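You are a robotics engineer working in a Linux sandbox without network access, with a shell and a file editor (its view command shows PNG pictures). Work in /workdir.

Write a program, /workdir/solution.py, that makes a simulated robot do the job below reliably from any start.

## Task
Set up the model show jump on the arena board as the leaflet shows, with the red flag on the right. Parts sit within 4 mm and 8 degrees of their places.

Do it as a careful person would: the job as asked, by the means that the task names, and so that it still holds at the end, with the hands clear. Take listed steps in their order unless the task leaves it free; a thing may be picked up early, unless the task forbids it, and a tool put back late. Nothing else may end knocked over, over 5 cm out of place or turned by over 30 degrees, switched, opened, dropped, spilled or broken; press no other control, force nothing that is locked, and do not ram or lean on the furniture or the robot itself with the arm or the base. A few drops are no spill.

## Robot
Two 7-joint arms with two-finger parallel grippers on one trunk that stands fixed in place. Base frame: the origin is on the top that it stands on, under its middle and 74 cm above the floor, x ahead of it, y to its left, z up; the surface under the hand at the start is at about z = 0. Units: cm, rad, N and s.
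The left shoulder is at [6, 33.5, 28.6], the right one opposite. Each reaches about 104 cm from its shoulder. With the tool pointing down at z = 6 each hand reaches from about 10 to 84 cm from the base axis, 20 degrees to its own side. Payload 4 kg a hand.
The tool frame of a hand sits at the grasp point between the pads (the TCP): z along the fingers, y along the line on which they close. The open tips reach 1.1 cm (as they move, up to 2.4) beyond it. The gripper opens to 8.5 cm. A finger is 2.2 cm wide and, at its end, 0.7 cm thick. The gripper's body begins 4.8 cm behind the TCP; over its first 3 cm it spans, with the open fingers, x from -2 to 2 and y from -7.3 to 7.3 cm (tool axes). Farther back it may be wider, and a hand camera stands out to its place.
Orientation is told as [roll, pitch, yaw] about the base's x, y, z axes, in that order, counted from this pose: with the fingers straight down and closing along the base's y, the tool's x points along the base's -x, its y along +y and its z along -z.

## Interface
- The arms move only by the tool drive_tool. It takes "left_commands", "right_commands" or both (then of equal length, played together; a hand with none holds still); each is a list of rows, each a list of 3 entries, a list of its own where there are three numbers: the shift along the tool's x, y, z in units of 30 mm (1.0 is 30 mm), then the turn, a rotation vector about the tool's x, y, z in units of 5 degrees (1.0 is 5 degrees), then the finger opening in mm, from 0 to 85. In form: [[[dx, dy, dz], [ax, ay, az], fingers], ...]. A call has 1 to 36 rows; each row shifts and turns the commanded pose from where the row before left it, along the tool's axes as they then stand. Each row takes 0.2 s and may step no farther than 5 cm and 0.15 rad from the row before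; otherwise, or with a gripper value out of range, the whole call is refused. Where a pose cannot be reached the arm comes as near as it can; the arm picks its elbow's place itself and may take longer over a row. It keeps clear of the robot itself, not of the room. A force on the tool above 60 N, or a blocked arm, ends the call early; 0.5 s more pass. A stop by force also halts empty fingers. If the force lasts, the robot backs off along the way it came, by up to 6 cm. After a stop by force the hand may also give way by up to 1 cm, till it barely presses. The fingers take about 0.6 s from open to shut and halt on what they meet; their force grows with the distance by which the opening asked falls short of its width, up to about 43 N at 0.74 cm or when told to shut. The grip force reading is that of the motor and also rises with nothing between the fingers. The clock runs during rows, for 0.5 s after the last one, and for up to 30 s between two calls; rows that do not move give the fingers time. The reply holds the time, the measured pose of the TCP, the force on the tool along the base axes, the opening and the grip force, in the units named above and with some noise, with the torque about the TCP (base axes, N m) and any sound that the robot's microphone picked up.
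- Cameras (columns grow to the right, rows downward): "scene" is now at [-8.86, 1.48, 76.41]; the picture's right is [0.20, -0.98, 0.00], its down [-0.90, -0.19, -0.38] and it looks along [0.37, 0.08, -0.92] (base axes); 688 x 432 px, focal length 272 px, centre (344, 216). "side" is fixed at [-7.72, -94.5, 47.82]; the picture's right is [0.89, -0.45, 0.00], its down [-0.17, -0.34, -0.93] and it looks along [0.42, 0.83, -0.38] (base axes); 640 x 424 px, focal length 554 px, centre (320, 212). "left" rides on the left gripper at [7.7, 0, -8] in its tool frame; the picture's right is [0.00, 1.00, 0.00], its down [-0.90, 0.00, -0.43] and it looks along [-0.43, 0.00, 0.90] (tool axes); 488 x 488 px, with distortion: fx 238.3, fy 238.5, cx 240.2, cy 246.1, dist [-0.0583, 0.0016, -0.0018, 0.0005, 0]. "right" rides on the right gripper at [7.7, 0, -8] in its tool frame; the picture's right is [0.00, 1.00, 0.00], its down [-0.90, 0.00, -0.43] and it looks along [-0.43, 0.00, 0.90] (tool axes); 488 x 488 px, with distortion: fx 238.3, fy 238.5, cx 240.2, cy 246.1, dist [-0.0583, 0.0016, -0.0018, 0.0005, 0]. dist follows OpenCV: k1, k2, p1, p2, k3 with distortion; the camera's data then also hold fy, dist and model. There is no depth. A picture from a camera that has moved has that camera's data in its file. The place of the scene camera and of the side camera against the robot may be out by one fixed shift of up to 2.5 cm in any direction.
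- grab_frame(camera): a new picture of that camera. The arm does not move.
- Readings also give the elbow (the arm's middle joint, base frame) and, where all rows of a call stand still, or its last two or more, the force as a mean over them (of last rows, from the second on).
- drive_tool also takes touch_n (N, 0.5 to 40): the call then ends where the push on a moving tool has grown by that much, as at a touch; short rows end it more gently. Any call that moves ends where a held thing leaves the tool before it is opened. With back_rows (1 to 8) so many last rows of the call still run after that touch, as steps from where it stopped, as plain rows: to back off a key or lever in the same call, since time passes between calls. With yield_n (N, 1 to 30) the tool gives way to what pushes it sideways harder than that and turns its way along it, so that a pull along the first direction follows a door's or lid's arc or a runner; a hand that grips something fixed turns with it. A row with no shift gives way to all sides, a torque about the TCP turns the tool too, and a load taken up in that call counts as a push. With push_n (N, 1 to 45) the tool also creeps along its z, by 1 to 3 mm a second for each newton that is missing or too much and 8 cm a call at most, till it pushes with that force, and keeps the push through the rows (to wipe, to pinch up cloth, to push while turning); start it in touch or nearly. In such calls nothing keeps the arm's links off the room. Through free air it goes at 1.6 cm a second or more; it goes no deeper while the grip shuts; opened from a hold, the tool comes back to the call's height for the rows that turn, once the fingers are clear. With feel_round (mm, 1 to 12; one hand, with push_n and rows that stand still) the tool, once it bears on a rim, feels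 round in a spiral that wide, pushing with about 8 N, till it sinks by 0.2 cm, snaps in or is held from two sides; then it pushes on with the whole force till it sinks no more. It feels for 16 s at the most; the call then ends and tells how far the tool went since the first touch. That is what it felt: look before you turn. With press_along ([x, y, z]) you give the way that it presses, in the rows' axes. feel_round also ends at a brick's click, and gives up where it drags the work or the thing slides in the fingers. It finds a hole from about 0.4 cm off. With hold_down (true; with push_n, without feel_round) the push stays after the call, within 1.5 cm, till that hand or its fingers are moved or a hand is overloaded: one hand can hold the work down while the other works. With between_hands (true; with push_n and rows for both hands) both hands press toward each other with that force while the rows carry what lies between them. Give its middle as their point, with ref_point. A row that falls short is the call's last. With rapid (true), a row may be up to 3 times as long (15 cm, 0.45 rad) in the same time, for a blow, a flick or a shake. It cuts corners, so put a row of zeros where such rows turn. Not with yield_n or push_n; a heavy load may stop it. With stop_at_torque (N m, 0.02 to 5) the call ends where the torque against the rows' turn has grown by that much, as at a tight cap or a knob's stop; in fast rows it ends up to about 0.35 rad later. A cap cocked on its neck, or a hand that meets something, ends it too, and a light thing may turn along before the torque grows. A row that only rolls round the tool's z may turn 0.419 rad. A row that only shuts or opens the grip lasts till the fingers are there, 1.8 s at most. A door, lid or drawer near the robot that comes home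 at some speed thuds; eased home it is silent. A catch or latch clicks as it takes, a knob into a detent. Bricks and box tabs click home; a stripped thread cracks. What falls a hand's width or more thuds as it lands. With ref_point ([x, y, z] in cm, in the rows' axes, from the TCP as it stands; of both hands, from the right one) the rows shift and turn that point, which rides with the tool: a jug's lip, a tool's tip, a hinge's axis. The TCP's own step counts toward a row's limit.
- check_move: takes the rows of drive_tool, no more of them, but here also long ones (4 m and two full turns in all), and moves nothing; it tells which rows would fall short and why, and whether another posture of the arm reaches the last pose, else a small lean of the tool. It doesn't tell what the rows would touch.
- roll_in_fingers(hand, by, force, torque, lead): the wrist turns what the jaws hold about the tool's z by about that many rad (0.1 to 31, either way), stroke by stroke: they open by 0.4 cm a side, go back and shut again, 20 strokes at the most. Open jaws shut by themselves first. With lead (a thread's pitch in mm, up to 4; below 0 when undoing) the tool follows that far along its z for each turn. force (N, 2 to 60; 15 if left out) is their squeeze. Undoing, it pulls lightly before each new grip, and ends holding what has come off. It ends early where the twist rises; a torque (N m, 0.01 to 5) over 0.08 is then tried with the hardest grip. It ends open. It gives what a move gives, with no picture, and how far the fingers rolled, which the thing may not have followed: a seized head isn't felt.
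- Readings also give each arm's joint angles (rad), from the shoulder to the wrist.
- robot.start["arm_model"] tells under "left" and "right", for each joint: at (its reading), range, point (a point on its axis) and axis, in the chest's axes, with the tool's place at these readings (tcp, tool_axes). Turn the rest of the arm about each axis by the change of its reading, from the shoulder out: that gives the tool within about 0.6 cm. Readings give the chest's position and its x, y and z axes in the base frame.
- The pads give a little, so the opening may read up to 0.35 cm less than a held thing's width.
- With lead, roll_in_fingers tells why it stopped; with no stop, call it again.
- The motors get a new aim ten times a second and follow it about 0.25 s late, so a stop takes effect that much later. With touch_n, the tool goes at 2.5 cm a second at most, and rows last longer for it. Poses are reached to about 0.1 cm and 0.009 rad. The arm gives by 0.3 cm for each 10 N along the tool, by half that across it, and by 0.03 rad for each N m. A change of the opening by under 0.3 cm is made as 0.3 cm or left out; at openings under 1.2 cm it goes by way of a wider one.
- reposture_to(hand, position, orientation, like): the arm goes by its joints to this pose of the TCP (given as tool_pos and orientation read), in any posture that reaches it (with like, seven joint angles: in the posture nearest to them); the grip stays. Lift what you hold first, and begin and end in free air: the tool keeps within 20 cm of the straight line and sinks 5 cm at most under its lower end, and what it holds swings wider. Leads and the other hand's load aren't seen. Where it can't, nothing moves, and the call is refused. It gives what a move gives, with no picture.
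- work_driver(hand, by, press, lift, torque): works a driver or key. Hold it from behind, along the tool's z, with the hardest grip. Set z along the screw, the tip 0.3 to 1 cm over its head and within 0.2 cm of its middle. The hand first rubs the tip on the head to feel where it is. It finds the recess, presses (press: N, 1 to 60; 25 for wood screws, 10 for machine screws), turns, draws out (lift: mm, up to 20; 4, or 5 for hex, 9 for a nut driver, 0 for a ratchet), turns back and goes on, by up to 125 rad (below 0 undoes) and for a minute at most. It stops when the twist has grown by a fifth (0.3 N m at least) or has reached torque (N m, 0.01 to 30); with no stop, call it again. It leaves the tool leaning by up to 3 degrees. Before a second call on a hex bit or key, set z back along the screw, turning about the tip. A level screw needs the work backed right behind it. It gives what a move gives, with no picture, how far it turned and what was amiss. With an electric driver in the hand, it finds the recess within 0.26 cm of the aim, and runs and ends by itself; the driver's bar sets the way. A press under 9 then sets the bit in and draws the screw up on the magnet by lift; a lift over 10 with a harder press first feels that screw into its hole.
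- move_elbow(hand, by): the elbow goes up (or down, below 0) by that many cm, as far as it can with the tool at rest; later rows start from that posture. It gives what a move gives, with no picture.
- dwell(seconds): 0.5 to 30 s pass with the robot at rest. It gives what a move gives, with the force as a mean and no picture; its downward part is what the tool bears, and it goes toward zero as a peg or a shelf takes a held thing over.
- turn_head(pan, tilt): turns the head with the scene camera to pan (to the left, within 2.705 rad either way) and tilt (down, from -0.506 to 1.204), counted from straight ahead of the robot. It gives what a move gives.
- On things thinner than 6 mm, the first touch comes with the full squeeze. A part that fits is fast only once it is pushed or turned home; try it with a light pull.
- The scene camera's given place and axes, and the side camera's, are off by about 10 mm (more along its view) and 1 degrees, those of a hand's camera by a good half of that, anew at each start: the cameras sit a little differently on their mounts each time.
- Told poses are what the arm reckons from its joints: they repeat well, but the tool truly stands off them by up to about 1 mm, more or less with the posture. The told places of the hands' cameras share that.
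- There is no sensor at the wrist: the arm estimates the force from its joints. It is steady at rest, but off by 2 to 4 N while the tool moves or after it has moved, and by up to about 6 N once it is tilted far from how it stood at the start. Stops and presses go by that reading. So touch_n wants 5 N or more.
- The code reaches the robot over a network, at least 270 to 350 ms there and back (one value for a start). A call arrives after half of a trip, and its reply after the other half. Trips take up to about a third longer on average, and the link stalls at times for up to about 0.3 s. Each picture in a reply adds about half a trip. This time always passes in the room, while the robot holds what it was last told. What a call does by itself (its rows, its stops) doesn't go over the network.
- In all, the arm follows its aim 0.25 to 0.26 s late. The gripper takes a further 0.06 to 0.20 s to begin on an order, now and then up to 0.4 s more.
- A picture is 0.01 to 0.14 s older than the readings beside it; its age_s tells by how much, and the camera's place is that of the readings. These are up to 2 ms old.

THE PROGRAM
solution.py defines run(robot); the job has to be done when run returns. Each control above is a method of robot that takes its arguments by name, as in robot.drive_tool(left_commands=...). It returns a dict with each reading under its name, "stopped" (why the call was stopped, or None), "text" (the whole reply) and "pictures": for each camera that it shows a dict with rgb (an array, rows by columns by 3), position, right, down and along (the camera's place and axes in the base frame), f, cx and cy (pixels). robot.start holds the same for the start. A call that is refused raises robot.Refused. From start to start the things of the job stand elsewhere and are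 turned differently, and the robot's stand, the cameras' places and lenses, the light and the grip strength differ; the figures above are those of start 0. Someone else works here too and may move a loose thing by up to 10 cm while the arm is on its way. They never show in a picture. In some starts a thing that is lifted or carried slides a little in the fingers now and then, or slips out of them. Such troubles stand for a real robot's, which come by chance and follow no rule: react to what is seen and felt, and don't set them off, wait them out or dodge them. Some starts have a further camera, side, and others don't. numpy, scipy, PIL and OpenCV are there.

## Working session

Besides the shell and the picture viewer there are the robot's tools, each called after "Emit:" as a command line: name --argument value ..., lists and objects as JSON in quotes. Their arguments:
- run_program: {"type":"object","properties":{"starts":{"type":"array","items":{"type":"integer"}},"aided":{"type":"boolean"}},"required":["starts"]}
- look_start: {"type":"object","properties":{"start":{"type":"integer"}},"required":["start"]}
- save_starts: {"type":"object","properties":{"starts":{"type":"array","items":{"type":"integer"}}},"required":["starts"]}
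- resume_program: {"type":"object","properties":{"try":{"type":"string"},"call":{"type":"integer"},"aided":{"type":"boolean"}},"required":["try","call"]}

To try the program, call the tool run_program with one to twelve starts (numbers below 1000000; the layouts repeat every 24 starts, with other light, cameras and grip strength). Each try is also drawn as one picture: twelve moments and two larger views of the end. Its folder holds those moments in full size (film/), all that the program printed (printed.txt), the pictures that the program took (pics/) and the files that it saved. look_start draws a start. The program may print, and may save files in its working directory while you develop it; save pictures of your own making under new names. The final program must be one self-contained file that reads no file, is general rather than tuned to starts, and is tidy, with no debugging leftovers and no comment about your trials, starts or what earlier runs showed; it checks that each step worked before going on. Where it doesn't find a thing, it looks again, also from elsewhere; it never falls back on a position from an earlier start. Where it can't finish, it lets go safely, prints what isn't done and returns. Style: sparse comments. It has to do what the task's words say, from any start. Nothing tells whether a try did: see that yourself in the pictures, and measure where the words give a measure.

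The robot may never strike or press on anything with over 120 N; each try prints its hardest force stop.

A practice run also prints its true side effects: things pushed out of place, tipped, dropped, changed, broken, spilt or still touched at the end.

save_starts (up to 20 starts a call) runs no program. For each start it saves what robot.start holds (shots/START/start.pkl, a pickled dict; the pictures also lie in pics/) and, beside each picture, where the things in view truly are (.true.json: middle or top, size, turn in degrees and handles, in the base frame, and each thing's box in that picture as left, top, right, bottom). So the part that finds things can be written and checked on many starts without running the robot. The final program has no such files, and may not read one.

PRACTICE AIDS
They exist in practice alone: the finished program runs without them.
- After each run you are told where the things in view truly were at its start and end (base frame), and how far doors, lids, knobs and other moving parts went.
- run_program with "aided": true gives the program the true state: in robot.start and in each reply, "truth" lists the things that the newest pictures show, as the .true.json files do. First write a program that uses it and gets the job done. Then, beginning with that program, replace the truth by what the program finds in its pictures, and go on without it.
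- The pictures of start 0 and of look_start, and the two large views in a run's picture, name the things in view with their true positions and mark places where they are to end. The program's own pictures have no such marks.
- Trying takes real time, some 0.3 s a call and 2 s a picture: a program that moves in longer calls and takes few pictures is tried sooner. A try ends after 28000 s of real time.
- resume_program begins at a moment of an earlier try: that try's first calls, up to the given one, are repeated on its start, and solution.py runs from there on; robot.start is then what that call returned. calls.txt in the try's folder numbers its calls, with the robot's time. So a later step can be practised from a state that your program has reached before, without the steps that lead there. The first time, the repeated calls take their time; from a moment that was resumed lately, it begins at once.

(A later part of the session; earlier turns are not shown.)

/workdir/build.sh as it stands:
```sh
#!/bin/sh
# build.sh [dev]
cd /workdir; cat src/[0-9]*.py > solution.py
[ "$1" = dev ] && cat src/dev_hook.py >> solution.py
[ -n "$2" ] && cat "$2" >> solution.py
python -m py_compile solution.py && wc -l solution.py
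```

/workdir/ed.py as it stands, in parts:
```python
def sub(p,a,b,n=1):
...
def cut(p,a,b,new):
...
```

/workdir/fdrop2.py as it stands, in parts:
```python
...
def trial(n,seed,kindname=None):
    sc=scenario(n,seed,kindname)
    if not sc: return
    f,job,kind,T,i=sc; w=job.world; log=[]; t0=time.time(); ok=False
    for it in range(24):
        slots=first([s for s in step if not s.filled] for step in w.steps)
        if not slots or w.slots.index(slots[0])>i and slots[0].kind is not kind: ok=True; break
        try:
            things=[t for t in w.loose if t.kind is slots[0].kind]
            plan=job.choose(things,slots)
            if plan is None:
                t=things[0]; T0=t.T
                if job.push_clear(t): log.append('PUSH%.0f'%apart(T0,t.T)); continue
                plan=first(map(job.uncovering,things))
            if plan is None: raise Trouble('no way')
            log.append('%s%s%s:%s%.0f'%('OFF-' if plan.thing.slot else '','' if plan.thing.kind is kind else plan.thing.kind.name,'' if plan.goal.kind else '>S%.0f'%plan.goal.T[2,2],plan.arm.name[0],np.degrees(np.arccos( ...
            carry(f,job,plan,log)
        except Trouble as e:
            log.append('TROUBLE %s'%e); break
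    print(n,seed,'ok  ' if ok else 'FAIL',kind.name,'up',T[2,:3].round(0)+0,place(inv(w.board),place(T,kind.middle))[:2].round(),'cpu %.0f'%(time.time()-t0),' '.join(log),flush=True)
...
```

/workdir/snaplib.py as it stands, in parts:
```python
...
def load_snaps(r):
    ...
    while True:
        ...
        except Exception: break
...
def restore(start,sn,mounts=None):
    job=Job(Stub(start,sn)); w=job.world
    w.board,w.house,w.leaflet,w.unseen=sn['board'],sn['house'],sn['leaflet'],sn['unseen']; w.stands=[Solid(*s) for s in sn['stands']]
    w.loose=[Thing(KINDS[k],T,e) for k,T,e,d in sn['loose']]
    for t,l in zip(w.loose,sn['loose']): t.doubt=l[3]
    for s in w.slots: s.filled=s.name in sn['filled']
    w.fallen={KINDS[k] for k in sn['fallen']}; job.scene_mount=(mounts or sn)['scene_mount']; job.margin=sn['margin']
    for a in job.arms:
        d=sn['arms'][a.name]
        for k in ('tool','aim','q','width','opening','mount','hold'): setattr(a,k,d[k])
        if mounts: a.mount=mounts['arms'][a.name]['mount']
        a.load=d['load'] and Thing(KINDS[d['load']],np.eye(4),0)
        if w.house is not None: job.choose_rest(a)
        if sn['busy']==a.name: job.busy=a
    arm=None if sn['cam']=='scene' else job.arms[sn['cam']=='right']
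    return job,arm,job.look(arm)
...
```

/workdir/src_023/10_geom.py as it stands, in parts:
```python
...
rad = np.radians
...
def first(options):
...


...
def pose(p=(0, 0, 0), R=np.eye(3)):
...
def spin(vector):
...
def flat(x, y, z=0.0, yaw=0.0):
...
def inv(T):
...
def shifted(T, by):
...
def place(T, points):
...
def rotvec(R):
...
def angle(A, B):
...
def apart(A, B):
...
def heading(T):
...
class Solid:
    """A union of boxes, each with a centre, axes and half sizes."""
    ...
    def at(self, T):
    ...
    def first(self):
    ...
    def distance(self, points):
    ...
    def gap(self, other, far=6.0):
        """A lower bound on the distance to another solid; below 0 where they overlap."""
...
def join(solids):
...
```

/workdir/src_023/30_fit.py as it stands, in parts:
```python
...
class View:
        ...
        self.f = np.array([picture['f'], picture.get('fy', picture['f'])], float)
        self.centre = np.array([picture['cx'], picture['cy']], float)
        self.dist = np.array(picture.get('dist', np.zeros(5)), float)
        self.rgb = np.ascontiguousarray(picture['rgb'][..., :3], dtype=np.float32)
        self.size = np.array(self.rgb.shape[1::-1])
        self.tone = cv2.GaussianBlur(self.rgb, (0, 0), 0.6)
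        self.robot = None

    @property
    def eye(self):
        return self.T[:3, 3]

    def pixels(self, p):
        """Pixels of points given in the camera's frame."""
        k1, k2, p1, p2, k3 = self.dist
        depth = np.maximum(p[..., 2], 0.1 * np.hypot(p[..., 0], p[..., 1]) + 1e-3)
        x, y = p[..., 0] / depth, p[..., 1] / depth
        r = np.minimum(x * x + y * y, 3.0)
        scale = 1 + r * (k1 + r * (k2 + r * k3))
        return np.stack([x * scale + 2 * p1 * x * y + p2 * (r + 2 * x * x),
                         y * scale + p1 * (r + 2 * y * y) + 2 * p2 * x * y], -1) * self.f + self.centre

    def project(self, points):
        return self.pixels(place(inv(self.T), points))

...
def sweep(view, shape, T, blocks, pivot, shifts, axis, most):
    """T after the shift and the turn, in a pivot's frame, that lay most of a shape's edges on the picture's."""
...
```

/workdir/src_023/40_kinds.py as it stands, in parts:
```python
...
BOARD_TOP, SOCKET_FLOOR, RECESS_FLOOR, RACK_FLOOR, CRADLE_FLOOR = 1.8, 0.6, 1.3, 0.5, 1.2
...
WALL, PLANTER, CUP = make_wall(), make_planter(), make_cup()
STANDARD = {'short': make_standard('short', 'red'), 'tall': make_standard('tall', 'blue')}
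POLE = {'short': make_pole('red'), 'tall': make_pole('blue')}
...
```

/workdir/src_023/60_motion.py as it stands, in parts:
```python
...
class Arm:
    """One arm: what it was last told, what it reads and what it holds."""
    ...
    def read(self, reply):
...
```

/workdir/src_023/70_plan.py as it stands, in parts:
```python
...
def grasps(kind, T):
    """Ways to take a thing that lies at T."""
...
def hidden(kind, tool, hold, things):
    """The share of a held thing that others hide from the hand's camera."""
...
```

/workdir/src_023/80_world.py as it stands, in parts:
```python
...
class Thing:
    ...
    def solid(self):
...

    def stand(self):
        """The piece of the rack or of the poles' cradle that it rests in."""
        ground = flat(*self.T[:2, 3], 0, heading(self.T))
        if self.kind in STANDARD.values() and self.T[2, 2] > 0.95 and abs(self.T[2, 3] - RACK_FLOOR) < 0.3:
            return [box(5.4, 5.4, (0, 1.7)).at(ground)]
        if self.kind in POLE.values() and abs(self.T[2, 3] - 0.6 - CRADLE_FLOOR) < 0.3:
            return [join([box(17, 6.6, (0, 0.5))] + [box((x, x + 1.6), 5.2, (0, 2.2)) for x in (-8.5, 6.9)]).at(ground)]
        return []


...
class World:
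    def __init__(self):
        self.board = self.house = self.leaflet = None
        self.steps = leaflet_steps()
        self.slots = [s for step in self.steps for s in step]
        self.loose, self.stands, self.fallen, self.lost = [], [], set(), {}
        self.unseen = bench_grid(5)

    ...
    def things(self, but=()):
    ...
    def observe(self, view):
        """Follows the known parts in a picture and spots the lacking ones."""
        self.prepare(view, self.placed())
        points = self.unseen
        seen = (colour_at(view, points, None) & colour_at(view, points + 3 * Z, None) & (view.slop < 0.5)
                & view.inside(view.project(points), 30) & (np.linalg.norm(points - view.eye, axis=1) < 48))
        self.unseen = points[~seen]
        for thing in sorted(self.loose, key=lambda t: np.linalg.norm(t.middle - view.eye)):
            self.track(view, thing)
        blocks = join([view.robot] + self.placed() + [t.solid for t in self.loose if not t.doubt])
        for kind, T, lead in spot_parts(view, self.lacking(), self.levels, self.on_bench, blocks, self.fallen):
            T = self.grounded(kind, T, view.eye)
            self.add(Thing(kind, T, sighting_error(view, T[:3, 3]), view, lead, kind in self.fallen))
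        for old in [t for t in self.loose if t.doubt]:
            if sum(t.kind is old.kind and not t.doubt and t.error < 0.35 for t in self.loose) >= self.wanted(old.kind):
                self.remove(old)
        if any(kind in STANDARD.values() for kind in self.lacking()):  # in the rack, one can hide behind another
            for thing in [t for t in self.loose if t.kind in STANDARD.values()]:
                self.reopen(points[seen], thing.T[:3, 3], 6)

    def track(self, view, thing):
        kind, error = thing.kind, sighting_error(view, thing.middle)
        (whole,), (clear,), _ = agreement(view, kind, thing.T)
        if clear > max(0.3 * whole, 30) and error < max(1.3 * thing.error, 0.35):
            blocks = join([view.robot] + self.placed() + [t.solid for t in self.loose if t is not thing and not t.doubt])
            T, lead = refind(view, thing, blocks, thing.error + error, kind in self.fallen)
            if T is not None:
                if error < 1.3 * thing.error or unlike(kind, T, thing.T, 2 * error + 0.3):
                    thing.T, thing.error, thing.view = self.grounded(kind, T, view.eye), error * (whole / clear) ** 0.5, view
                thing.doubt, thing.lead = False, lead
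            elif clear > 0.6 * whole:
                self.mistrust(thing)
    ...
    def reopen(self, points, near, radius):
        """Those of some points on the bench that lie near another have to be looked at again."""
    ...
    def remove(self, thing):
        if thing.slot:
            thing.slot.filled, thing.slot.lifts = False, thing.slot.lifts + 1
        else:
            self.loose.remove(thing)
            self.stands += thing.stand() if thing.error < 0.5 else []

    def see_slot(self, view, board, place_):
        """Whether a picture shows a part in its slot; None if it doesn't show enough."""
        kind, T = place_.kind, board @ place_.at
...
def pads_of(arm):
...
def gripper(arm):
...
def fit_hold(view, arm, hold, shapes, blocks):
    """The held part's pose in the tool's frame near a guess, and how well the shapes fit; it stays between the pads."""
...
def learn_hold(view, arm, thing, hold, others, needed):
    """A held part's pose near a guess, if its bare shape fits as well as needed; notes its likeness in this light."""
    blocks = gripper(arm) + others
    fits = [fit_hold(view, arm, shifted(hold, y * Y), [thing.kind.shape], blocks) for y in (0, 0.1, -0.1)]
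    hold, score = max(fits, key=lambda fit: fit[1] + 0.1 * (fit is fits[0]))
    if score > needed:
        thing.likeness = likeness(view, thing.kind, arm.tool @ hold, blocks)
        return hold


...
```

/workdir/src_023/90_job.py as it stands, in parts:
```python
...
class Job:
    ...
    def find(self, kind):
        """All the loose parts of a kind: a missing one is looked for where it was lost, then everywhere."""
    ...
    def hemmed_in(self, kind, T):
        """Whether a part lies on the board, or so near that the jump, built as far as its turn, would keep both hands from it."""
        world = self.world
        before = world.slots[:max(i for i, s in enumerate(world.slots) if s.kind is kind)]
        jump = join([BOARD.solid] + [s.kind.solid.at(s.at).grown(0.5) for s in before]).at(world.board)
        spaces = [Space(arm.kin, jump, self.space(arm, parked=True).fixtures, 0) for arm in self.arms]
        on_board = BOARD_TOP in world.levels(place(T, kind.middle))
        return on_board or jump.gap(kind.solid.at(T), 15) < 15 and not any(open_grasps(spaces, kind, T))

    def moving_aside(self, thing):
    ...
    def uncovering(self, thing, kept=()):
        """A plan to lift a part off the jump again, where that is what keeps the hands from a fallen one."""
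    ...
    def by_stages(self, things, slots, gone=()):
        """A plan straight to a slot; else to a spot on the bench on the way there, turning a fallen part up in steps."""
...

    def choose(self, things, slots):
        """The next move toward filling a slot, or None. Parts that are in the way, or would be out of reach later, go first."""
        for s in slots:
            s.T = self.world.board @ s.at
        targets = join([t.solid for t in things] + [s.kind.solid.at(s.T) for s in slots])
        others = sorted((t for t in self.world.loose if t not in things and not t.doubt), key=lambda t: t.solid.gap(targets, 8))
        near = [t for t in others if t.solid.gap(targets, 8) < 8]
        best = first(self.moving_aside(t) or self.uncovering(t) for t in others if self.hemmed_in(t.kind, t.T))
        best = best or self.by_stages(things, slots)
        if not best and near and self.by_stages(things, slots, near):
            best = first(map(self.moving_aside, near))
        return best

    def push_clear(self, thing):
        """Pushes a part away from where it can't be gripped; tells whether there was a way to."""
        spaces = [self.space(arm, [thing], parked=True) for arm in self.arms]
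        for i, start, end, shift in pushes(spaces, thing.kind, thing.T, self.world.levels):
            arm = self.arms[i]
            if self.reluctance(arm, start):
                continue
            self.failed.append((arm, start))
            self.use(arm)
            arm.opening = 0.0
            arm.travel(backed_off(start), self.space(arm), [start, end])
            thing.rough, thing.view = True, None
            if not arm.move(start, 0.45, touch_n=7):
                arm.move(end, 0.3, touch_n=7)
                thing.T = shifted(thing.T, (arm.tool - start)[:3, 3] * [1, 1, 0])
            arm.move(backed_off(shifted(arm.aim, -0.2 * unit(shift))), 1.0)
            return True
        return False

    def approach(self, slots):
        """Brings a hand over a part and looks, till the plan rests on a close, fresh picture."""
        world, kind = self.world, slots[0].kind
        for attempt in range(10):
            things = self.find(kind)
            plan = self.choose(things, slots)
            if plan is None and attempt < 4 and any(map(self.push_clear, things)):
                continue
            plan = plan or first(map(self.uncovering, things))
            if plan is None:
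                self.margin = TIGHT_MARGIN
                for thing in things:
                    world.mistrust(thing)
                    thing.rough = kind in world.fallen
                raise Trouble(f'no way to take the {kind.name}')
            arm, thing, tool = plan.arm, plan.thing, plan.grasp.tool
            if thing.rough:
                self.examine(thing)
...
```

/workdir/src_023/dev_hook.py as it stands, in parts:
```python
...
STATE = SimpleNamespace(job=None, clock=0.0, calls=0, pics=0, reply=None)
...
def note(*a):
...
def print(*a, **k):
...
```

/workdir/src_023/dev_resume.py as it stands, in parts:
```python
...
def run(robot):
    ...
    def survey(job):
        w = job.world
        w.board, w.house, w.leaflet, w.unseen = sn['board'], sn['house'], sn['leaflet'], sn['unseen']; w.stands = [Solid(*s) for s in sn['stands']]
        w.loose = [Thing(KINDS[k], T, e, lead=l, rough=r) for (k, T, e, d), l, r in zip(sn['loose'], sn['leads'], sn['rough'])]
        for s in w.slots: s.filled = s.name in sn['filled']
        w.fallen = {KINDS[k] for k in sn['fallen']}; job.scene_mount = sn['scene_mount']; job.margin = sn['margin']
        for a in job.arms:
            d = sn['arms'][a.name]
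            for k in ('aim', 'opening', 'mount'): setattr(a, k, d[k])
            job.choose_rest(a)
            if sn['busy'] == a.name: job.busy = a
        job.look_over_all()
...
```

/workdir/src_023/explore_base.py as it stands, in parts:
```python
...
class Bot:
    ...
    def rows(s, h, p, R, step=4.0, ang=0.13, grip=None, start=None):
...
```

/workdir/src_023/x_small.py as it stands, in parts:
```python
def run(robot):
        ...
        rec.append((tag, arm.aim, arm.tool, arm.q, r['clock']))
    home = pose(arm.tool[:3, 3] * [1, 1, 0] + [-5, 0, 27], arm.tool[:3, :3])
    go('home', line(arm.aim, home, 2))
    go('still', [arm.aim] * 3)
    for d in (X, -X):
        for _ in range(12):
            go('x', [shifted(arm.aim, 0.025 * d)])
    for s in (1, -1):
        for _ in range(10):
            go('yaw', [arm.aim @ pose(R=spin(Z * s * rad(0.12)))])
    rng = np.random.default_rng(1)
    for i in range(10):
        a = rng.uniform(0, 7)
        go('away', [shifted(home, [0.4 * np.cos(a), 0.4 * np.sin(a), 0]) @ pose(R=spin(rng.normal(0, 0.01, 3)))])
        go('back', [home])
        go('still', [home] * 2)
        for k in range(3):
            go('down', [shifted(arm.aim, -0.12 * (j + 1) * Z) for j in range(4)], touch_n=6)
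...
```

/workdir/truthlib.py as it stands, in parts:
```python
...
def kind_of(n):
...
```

```bash
cd /workdir && python - <<'EOF'
from ed import *
sub('80',"""    def stand(self):
        \"\"\"The piece of the rack or of the poles' cradle that it rests in.\"\"\"
        ground = flat(*self.T[:2, 3], 0, heading(self.T))
        if self.kind in STANDARD.values() and self.T[2, 2] > 0.95 and abs(self.T[2, 3] - RACK_FLOOR) < 0.3:
""","""    @property
    def racked(self):
        return self.kind in STANDARD.values() and self.T[2, 2] > 0.95 and abs(self.T[2, 3] - RACK_FLOOR) < 0.3

    def stand(self):
        \"\"\"The piece of the rack or of the poles' cradle that it rests in.\"\"\"
        ground = flat(*self.T[:2, 3], 0, heading(self.T))
        if self.racked:
""")
sub('80',"self.loose, self.stands, self.fallen, self.lost = [], [], set(), {}","self.loose, self.stands, self.emptied, self.fallen, self.lost = [], [], [], set(), {}")
sub('80',"""                self.reopen(points[seen], thing.T[:3, 3], 6)
""","""                self.reopen(points[seen], thing.T[:3, 3], 6)
        self.square_up()

    def square_up(self):
        \"\"\"Standards in the rack stand square to its row, which tells their turn better than their own edges do.\"\"\"
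        racked = [t for t in self.loose if t.racked and not t.doubt]
        row = np.array(self.emptied + [t.T[:2, 3] for t in racked if t.error < 0.5])
        if len(row) > 1:
            _, (length, width), ((x, y), _) = np.linalg.svd(row - row.mean(0))
            for thing in racked if length > 3.5 and width < 0.8 else []:
                off = (np.arctan2(y, x) - heading(thing.T) + np.pi / 4) % (np.pi / 2) - np.pi / 4
                thing.T = thing.T @ flat(0, 0, 0, off if abs(off) < rad(14) else 0)
""")
sub('80',"""            self.loose.remove(thing)
            self.stands += thing.stand() if thing.error < 0.5 else []
""","""            self.loose.remove(thing)
            if thing.error < 0.5:
                self.stands += thing.stand()
                self.emptied += [thing.T[:2, 3]] * bool(thing.racked)
""")
EOF
grep -n "def sweep" -A32 src/30_fit.py
export OMP_NUM_THREADS=1; cat > w9.py <<'EOF'
from snaplib import *
import sys
def cand(view,arm,kind,hold,blocks):
    slides = 0.12 * np.array(list(itertools.product(range(-3, 4), [0], range(-3, 4))))
    T = sweep(view, kind.shape, arm.tool @ hold, blocks, arm.tool @ pads_of(arm), slides, Y, 0.3)
    return fit_hold(view, arm, inv(arm.tool) @ T, [kind.shape], blocks)
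for d in sorted(glob.glob('/workdir/runs/%s_start*'%sys.argv[1])):
    start,S=load_snaps(d)
    for i,sn in enumerate(S[1:],1):
        if sn['where'][-1]!='study': continue
        job,arm,v=restore(start,sn); w=job.world
        ts=sorted(w.loose,key=lambda t:t.solid.distance(place(arm.tool,pads_of(arm)[:3,3])[None])[0])
        if not ts or arm.load: continue
        th=ts[0]; kind=th.kind
        if kind not in STANDARD.values() and kind not in POLE.values() and kind is not WALL: continue
        gs=sorted(grasps(kind,th.T),key=lambda g:apart(g.tool,arm.tool)+10*angle(g.tool,arm.tool)); g=gs[0]
        off=inv(arm.tool)@g.tool; hold=pose(off[:3, 3] * [1, 0, 1], spin(rotvec(off[:3, :3]) * Y)) @ g.hold
        others=w.things([th]); blocks=gripper(arm)+others
        if hidden(kind,arm.tool,hold,others)>0.45: continue
        fits=[fit_hold(v, arm, shifted(hold, y * Y), [kind.shape], blocks) for y in (0, 0.1, -0.1)]
        h,s=max(fits,key=lambda f:f[1]); t0=time.time()
        h2,s2=cand(v,arm,kind,hold,blocks)
        if s<0.68 or s2>s+0.05: print(d[-13:],i,kind.name,'%.2f -> %.2f'%(s,s2),'turn %.1f'%np.degrees(angle(h,h2)),'shift %.2f'%apart(h,h2),[t.get('tilt',0) for t in sn['truth'] or [] if kind_of(t['name']) is kind],'%.1fs'%(time.time()-t0),flush=True)
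EOF
(python w9.py 038 > v/w9a.txt & python w9.py 037 > v/w9b.txt; wait); cat v/w9a.txt v/w9b.txt
```

```text
179:def sweep(view, shape, T, blocks, pivot, shifts, axis, most):
180-    """T after the shift and the turn, in a pivot's frame, that lay most of a shape's edges on the picture's."""
181-    points, _, normal = shown_edges(view, shape, inv(view.T) @ T, blocks.at(inv(view.T)))
182-    if not len(points):
183-        return T
184-    points, contrast = place(inv(pivot) @ T, points), view.contrast()
185-    products = np.column_stack([normal[:, 0] ** 2, 2 * normal.prod(1), normal[:, 1] ** 2])
186-    step = 0.12 / max(np.linalg.norm(np.cross(points, axis), axis=1).max(), 3)
187-    options = []
188-    for turn in step * np.arange(-int(most / step), int(most / step) + 1):
189-        uv = view.pixels(place(inv(view.T) @ pivot, shifts[:, None] + points @ spin(axis * turn).T).astype('f'))
190-        far = np.linalg.norm(shifts, axis=1) + 5 * abs(turn)
191-        merits = (view.sample(contrast, uv) * products).sum(2).mean(1) - 0.03 * far - 0.04 * np.minimum(far / 0.3, 1)
192-        options.append((merits.max(), pose(shifts[merits.argmax()], spin(axis * turn))))
193-    return pivot @ max(options, key=lambda option: option[0])[1] @ inv(pivot) @ T
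194-
195-
196-def fit_edges(sights, poses, sigma, reaches):
197-    """Fits parameters x, with spread sigma about 0, so that the shapes' edges meet the pictures'.
198-
199-    Each sight is (view, shape, blocking solid or None); poses(x) gives each one's pose in its camera.
200-    """
201-    sigma = np.asarray(sigma, float)
202-    sights = [(v, s, None if b is None else b.at(inv(v.T))) for v, s, b in sights]
203-    x, H = np.zeros(len(sigma)), np.eye(len(sigma))
204-    for reach in reaches:
205-        found = [match_edges(v, s, M, b, reach) for (v, s, b), M in zip(sights, poses(x * sigma))]
206-        weight = np.concatenate([m.weight for m in found])
207-
208-        def miss(x):
209-            return np.concatenate([((v.pixels(place(M, m.p)) - m.uv) * m.normal).sum(1)
210-                                   for (v, _, _), M, m in zip(sights, poses(x * sigma), found)])
211-
038_start1238 89 red pole 0.54 -> 0.59 turn 0.2 shift 0.10 [11] 0.1s
038_start1304 96 red pole 0.76 -> 0.88 turn 0.0 shift 0.11 [11] 0.1s
038_start1309 105 red pole 0.69 -> 0.85 turn 0.1 shift 0.13 [11] 0.1s
038_start1310 42 short standard 0.85 -> 0.94 turn 0.1 shift 0.12 [0, 0] 0.0s
038_start1310 74 tall standard 0.59 -> 0.85 turn 6.2 shift 1.18 [0, 10] 0.1s
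037_start1226 14 wall 0.56 -> 0.61 turn 0.9 shift 0.08 [0] 0.0s
037_start1237 12 wall 0.67 -> 0.54 turn 0.6 shift 0.42 [0] 0.1s
037_start1237 35 short standard 0.78 -> 0.83 turn 0.0 shift 0.10 [0, 0] 0.1s
037_start1239 51 short standard 0.09 -> 0.08 turn 0.0 shift 0.16 [0, 0] 0.1s
```

```bash
cd /workdir && export OMP_NUM_THREADS=1; sed -i 's/if kind not in STANDARD.values() and kind not in POLE.values() and kind is not WALL: continue/if kind.radius>4: continue/; s/if s<0.68 or s2>s+0.05/if s2>s+0.07/' w9.py; (python w9.py 038 > v/w9a.txt & python w9.py 036 > v/w9b.txt; wait); cat v/w9a.txt v/w9b.txt; grep -c ok v/f[1234].txt;  grep FAIL v/f[1234].txt | sed 's/standard/st/g'| cut -c1-250
```

```text
038_start1301 38 planter 0.58 -> 0.65 turn 0.1 shift 0.14 [0, 0] 0.0s
038_start1302 94 red flag 0.86 -> 1.00 turn 4.7 shift 0.14 [0] 0.1s
038_start1302 100 white flag 0.71 -> 0.84 turn 0.0 shift 0.11 [0] 0.1s
038_start1303 26 planter 0.73 -> 0.82 turn 0.2 shift 0.11 [0, 0] 0.1s
038_start1303 102 white flag 0.84 -> 0.92 turn 3.3 shift 0.13 [0] 0.1s
038_start1304 114 white flag 0.64 -> 0.82 turn 4.8 shift 0.14 [0] 0.1s
038_start1309 117 red flag 0.80 -> 0.97 turn 4.7 shift 0.03 [0] 0.1s
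v/f1.txt:48
v/f2.txt:27
v/f2.txt:23 0 FAIL cup up [1. 0. 0.] [15.  4.] cpu 134 OFF->S1:l0 :l0 OFF->S1:l0 :l0 OFF->S1:l0 :l0 OFF->S1:l0 :l0 OFF->S1:l0 :l0 OFF->S1:l0 :l0 TROUBLE no way
v/f2.txt:3 1 FAIL cup up [ 0.  0. -1.] [10.  5.] cpu 105 OFF->S1:l0 :l0 OFF->S1:l0 :l0 OFF->S1:l0 :l0 OFF->S1:l0 :l0 OFF->S1:l0 :l0 OFF->S1:l0 :l0 OFF-wall>S1:l0 wall:l0 OFF-wall>S1:l0 wall:l0 OFF-wall>S1:l0 wall:l0 TROUBLE no way
```

```bash
cd /workdir && pkill -f fdrop2; pkill -f fdrop2; sleep 1; pkill -f fdrop2; sleep 1; pkill -f fdrop2; python - <<'EOF'
from ed import *
cut('90','    def choose(','    def push_clear(','''    def choose(self, things, slots):
        """The next move toward filling a slot, or None. Parts that are in the way, or would be out of reach later, go first."""
        def rescuing(thing):
            return (self.by_stages([thing], slots) if thing in things else self.moving_aside(thing)) or self.uncovering(thing)

        for s in slots:
            s.T = self.world.board @ s.at
        targets = join([t.solid for t in things] + [s.kind.solid.at(s.T) for s in slots])
        others = sorted((t for t in self.world.loose if t not in things and not t.doubt), key=lambda t: t.solid.gap(targets, 8))
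        near = [t for t in others if t.solid.gap(targets, 8) < 8]
        best = first(rescuing(t) for t in others + things if self.hemmed_in(t.kind, t.T)) or self.by_stages(things, slots)
        if not best and near and self.by_stages(things, slots, near):
            best = first(map(self.moving_aside, near))
        return best

''')
sub('90',"""            if plan is None and attempt < 4 and any(map(self.push_clear, things)):
                continue
            plan = plan or first(map(self.uncovering, things))
""","""            if plan is None and any(map(self.push_clear, things)):
                continue
""")
sub('90',"""        for attempt in range(10):
            things = self.find(kind)""","""        for _ in range(10):
            things = self.find(kind)""")
sub('90',"""        before = world.slots[:max(i for i, s in enumerate(world.slots) if s.kind is kind)]
""","""        turn = max(i for i, s in enumerate(world.slots) if s.kind is kind)
        before = [s for i, s in enumerate(world.slots) if i < turn or s.filled]
""")
sub('80',"""    fits = [fit_hold(view, arm, shifted(hold, y * Y), [thing.kind.shape], blocks) for y in (0, 0.1, -0.1)]
""","""    guesses = [shifted(hold, y * Y) for y in (0, 0.1, -0.1)]
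    if thing.kind.radius > 4:
        slides = 0.12 * np.array(list(itertools.product(range(-3, 4), [0], range(-3, 4))))
        leaning = sweep(view, thing.kind.shape, arm.tool @ hold, blocks, arm.tool @ pads_of(arm), slides, Y, 0.3)
        guesses.append(inv(arm.tool) @ leaning)
    fits = [fit_hold(view, arm, guess, [thing.kind.shape], blocks) for guess in guesses]
""")
s=open('fdrop2.py').read().replace("                plan=first(map(job.uncovering,things))\n",""); open('fdrop2.py','w').write(s)
s=open('src/dev_resume.py').read().replace("w.stands = [Solid(*s) for s in sn['stands']]","w.stands = [Solid(*s) for s in sn['stands']]; w.emptied = [s.c[0, :2] for s in w.stands if len(s.c) == 1]"); open('src/dev_resume.py','w').write(s)
s=open('snaplib.py').read().replace("w.stands=[Solid(*s) for s in sn['stands']]","w.stands=[Solid(*s) for s in sn['stands']]; w.emptied=[s.c[0,:2] for s in w.stands if len(s.c)==1]"); open('snaplib.py','w').write(s)
EOF
sh fk.sh | cut -c1-260
```

```text
0 done sim 520 cpu 7 room 0.13 rest [  1. -59.] wall:l0 plan:r0* plan:r0* stan:l0* stan:l0 stan:l0 stan:l0 cup:l0 cup:r0* cup:r0 cup:r12 pole:r0 pole:r0 flag:r0 flag:r0
1 done sim 438 cpu 7 room 0.12 rest [  1. -59.] wall:r0 plan:r0 plan:r0 stan:l0 stan:l0 stan:l0 stan:l0 cup:l0 cup:l0* cup:l0 cup:l12 pole:l0 pole:l0 flag:l0 flag:l0
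2 done sim 509 cpu 14 room 0.11 rest [ 30. -24.] wall:l0 plan:r0 plan:r12 stan:l0 stan:l45(c3.3) stan:l0 stan:l12 cup:l0* cup:l0 cup:l12* cup>STAGE:l24(c6.3)[7s] cup:l37 pole:l0 pole:l0 flag:l0 flag:l12
3 done sim 467 cpu 7 room 0.12 rest [  1. -59.] wall:l0 plan:l0 plan:r0 stan:l0* stan:l12 stan:l0 stan:l24 cup:l0 cup:l0 cup:r0 cup:r37 pole:l12 pole:l0 flag:l0 flag:l12*
4 done sim 466 cpu 8 room 0.10 rest [  1. -59.] wall:l12 plan:r0 plan:r0 stan:l0 stan:l0 stan:l0 stan:l0 cup:l0* cup:l0 cup:l0 cup:l24(c3.7)* pole:l0 pole:l0* flag:l0 flag:l0
5 done sim 475 cpu 10 room 0.12 rest [  1. -59.] wall:l0 plan:l0 plan:l12 stan:l0 stan:l0 stan:l0 stan:l0 cup:l0 cup:l0 cup:l12 cup:l0 pole:l24 pole:l12 flag:r0* flag>STAGE:r37(c5.1) flag:l0
6 done sim 504 cpu 8 room 0.10 rest [  1. -59.] wall:l0 plan:l0 plan:r24* stan:l0 stan:l0 stan:l0 stan:l0 cup:l0 cup:l0* cup:r0 cup:r12 pole:l12 pole:l12 flag:r0* flag:r12
7 done sim 488 cpu 10 room 0.11 rest [  1. -59.] wall:l0 plan:r0 plan:r24 stan:l0 stan:l0 stan:l0 stan:l0 cup:l0 cup:r0 cup:r0 cup:r12 pole:l24(c3.1) pole:l12 flag:l0 flag:l0
8 done sim 471 cpu 7 room 0.10 rest [  1. -59.] wall:r0 plan:r0 plan:r0 stan:l0* stan:l0 stan:l0 stan:l0 cup:l0 cup:r0 cup:r0 cup:r0 pole:l12 pole:l12 flag:r0* flag:l0*
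9 done sim 454 cpu 7 room 0.10 rest [  1. -59.] wall:r0 plan:r0 plan:l0 stan:l0 stan:l0 stan:l0 stan:l0 cup:r0 cup:r0 cup:l12 cup:r37(c3.1) pole:r0 pole:r0 flag:r12 flag:r0
10 done sim 458 cpu 7 room 0.10 rest [  1. -59.] wall:l0 plan:r0* plan:r0 stan:l0 stan:l0 stan:l0 stan:l0 cup:l0* cup:l0 cup:l0 cup:l12 pole:l0 pole:l0 flag:l0 flag:l0*
11 done sim 476 cpu 7 room 0.11 rest [  1. -59.] wall:l0 plan:l0 plan:l0 stan:l0 stan:l0 stan:l0 stan:l0* cup:l0 cup:l0 cup:l0 cup:r0* pole:r24(c3.1) pole:l12* flag:l0 flag:r0
12 done sim 491 cpu 13 room 0.13 rest [  1. -59.] wall:l24 plan:l0* plan:l24 stan:l0* stan:l0 stan:l0 stan:l0 cup:l0* cup:r0* cup:r0 cup:r0 pole:l12 pole:l0 flag:r0 flag:r0
13 done sim 444 cpu 10 room 0.11 rest [  1. -59.] wall:r24 plan:r12 plan:r12 stan:r0 stan:r0 stan:r0 stan:r0 cup:r0 cup:r0 cup:r24 cup:r37(c3.7)* pole:r0 pole:r0 flag:r0 flag:r0
14 done sim 501 cpu 14 room 0.10 rest [  1. -59.] wall:l12 plan:l0 plan>STAGE:r24(c4.3) plan:l0 stan:l0 stan:l0 stan:l0 stan:l12 cup:l0* cup:l0 cup:l12 cup:l12(c4.0)* pole:l12 pole:l12 flag:l0* flag:l0
15 done sim 467 cpu 13 room 0.11 rest [ 30. -24.] flag>STAGE:r37(c3.3) wall:l0 plan:l12 plan:r0* stan:l0 stan:l0 stan:l0 stan:l0 cup:l0 cup:l0 cup:r0 cup:r12 pole:l0 pole:l0 flag:l0 flag:l37(c4.1)
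16 done sim 514 cpu 15 room 0.11 rest [  1. -59.] wall:r12 plan:r0 plan:l0 stan:l0 stan:l0 stan:l0 stan:l0 cup:l0 cup:l0 cup:r0 cup:r0 pole:r12 pole:l12 flag:r0* flag>STAGE:r45(c6.8) flag:l0*
17 done sim 420 cpu 7 room 0.11 rest [  1. -59.] wall:l0 plan:l0 plan:l12(c3.0) stan:l0 stan:l0 stan:l0 stan:l0 cup:l0* cup:l0 cup:l0 cup:l0 pole:l12 pole:l0* flag:l0 flag:l0
18 done sim 522 cpu 24 room 0.09 rest [  1. -59.] wall:l0 plan:r0 plan:r0 stan:l0 stan:l37(c4.9)* stan:l0 stan:l24 cup:l0 cup:l0 cup:r0* cup>STAGE:r12(c4.7)[15s] cup:r24 pole:l12* pole:l0 flag:l0 flag:l24*
19 done sim 485 cpu 7 room 0.10 rest [  1. -59.] wall:r0 plan:r0 plan:r12 stan:l0 stan:l12 stan:l0* stan:l24* cup:l0* cup:l0 cup:l12 cup:l37 pole:l0* pole:l0* flag:r12* flag:r0
20 done sim 461 cpu 17 room 0.10 rest [  1. -59.] wall:r0 plan:r0 plan:r0 stan:l0 stan:l12 stan:l0 stan:l12 cup:l0 cup:l0 cup:l12 cup>STAGE:l0(c4.1)[8s] cup:l24 pole:l0 pole:l12 flag:l12 flag:l0
21 done sim 545 cpu 9 room 0.11 rest [  1. -59.] wall:l0 plan:l0 plan:r0 stan:l0 stan:l0* stan:l0* stan:l0 cup:l0* cup:r0* cup:r0 cup:l12 pole:r12 pole:r12 flag:r0 flag:r0
22 done sim 473 cpu 10 room 0.11 rest [  1. -59.] wall:l12 plan:r0 plan:r0 stan:l0 stan:l12 stan:l0 stan:l0 cup:l0 cup:l0 cup:l12 cup:r0 pole:l12 pole:l12 flag:r0 flag:l12
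23 done sim 469 cpu 9 room 0.13 rest [ 30. -24.] wall:l0* plan:l0 plan:r24(c3.2)* stan:l0 stan:l0 stan:l0 stan:l12* cup:l0 cup:l0 cup:l0 cup:l24 pole:l0 pole:l0 flag:l0 flag:l12*
```

```bash
cd /workdir && cat > src/dev_drop.py <<'EOF'


# ---- development only: lets parts fall over the board, to practise picking them up again
MAX_CLOCK = 3600
DROP = SimpleNamespace(rng=np.random.default_rng(int(time.time())), done={}, p={'cup': 0.3, 'red flag': 0.9, 'white flag': 0.9}, most=2)
plain_call = Arm.call
def call(self, control, may_stop=False, **kw):
    key = self.name + '_commands'
    name = self.load and self.load.kind.name
    frames = [f.name for f in traceback.extract_stack()]
    if name in DROP.p and key in kw and 'travel' in frames and 'fit_in' in frames and name not in DROP.done and len(DROP.done) < DROP.most:
        T, over = self.tool, []
        for n, (d, a, _) in enumerate(kw[key][:28]):
            T = T @ pose(np.array(d) * 3, spin(np.array(a) * rad(5)))
            x, y, _ = place(inv(STATE.job.world.board), place(T, 1.5 * Z))
            if abs(x) < 15 and abs(y) < 8 and n < len(kw[key]) - 2: over.append(n + 1)
        if over and DROP.rng.random() < DROP.p[name]:
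            DROP.done[name] = 1
            n = int(DROP.rng.choice(over)); rows = kw[key][:n]; still = [[0, 0, 0], [0, 0, 0]]
            rows += [still + [rows[0][2]]] + [still + [min(85, rows[0][2] + 16)]] * 4 + [still + [rows[0][2]]] * 3
            note('DROP', name, 'row', n, 'of', len(kw[key]))
            kw[key] = rows
    return plain_call(self, control, may_stop, **kw)
Arm.call = call
EOF
./build.sh dev src/dev_drop.py; cat sm.py; rm -rf src_023; cp -r src src_023; export OMP_NUM_THREADS=1 OPENBLAS_NUM_THREADS=1; (nohup sh -c 'python fdrop2.py 0 2 cup > v/f2.txt 2>&1;  python fdrop2.py 0 1 standard > v/f3.txt 2>&1; python fdrop2.py 0 1 pole > v/f4.txt 2>&1' >/dev/null 2>&1 &)
```

```text
2614 solution.py
import sys,re,glob
# one line per carried part: grip fit, likeness, lowest load score, biggest hold change, standing_off series, slot checks
for a in sys.argv[1:]:
  for d in sorted(glob.glob('/workdir/runs/%s*'%a)):
    print('==',d.split('/')[-1]); cur=''; low=1; big=(0,0); last=''; looks=0
    def flush():
        global cur,low,big
        if cur: print(cur,'| low %.2f'%low,('MOVED %.2f %.1f'%big if big[0]>0.25 or big[1]>1.5 else ''))
        cur='';low=1;big=(0,0)
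    for l in open(d+'/log.txt'):
        t,r=l.rstrip().split(' ',1)
        if r.startswith(('choose None','drag_clear')): flush(); print('     ',t,r[:120])
        elif r.startswith('choose'):
            m=re.findall(r"'([^']*)'",r); w=re.search(r"'w', ([\d.]+)",r).group(1)
            last='%s %s %s w%s t%s>%s %s'%(t,m[0],m[2][0],w,m[4].split(' t')[-1].split('.')[0],m[5].replace('the ','').replace(' standard','')[:18] if m[5]=='STAGE' else '',m[6][5:])
        elif 'PIC' in r and r.endswith('study'): flush(); cur=last+(' looks%d'%looks if looks>2 else ''); looks=0
        elif r.startswith('observe'): looks+=1
        elif r.startswith('triangulate'): flush(); print('     ',t,r[12:150])
        elif r.startswith('grip fit'): cur+=' g'+r[9:13]
        elif r.startswith('likeness'): cur+='/'+r.split()[1]
        elif r.startswith('see_load'):
            low=min(low,float(re.search(r'score ([\d.]+)',r).group(1))); v=[[abs(float(x)) for x in s.split(',')] for s in re.findall(r'\[([^\]]*)\]',r)]
            big=(max(big[0],*v[0]),max(big[1],*v[1]))
        elif r.startswith('standing_off'): cur+=' [%s %s]'%tuple(r.split()[2:5:2])
        elif r.startswith('see_slot') and 'True' not in r: cur+=' SLOT'+r[9:].split(')')[0].replace('the ','')
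        elif r.startswith('see_board None'): cur+=' NOBOARD'
        elif 'since the first touch' in r: cur+=' FEEL'
        elif 'sound' in r or 'REFUSED' in r or 'passed its limit' in r or 'left the' in r: cur+=' !'+t+r[-120:]
        elif r.startswith(('Trying','Stopping','Not done','sim ','While','The jump')): flush(); print('   ',t,r[:150])
    flush()
```

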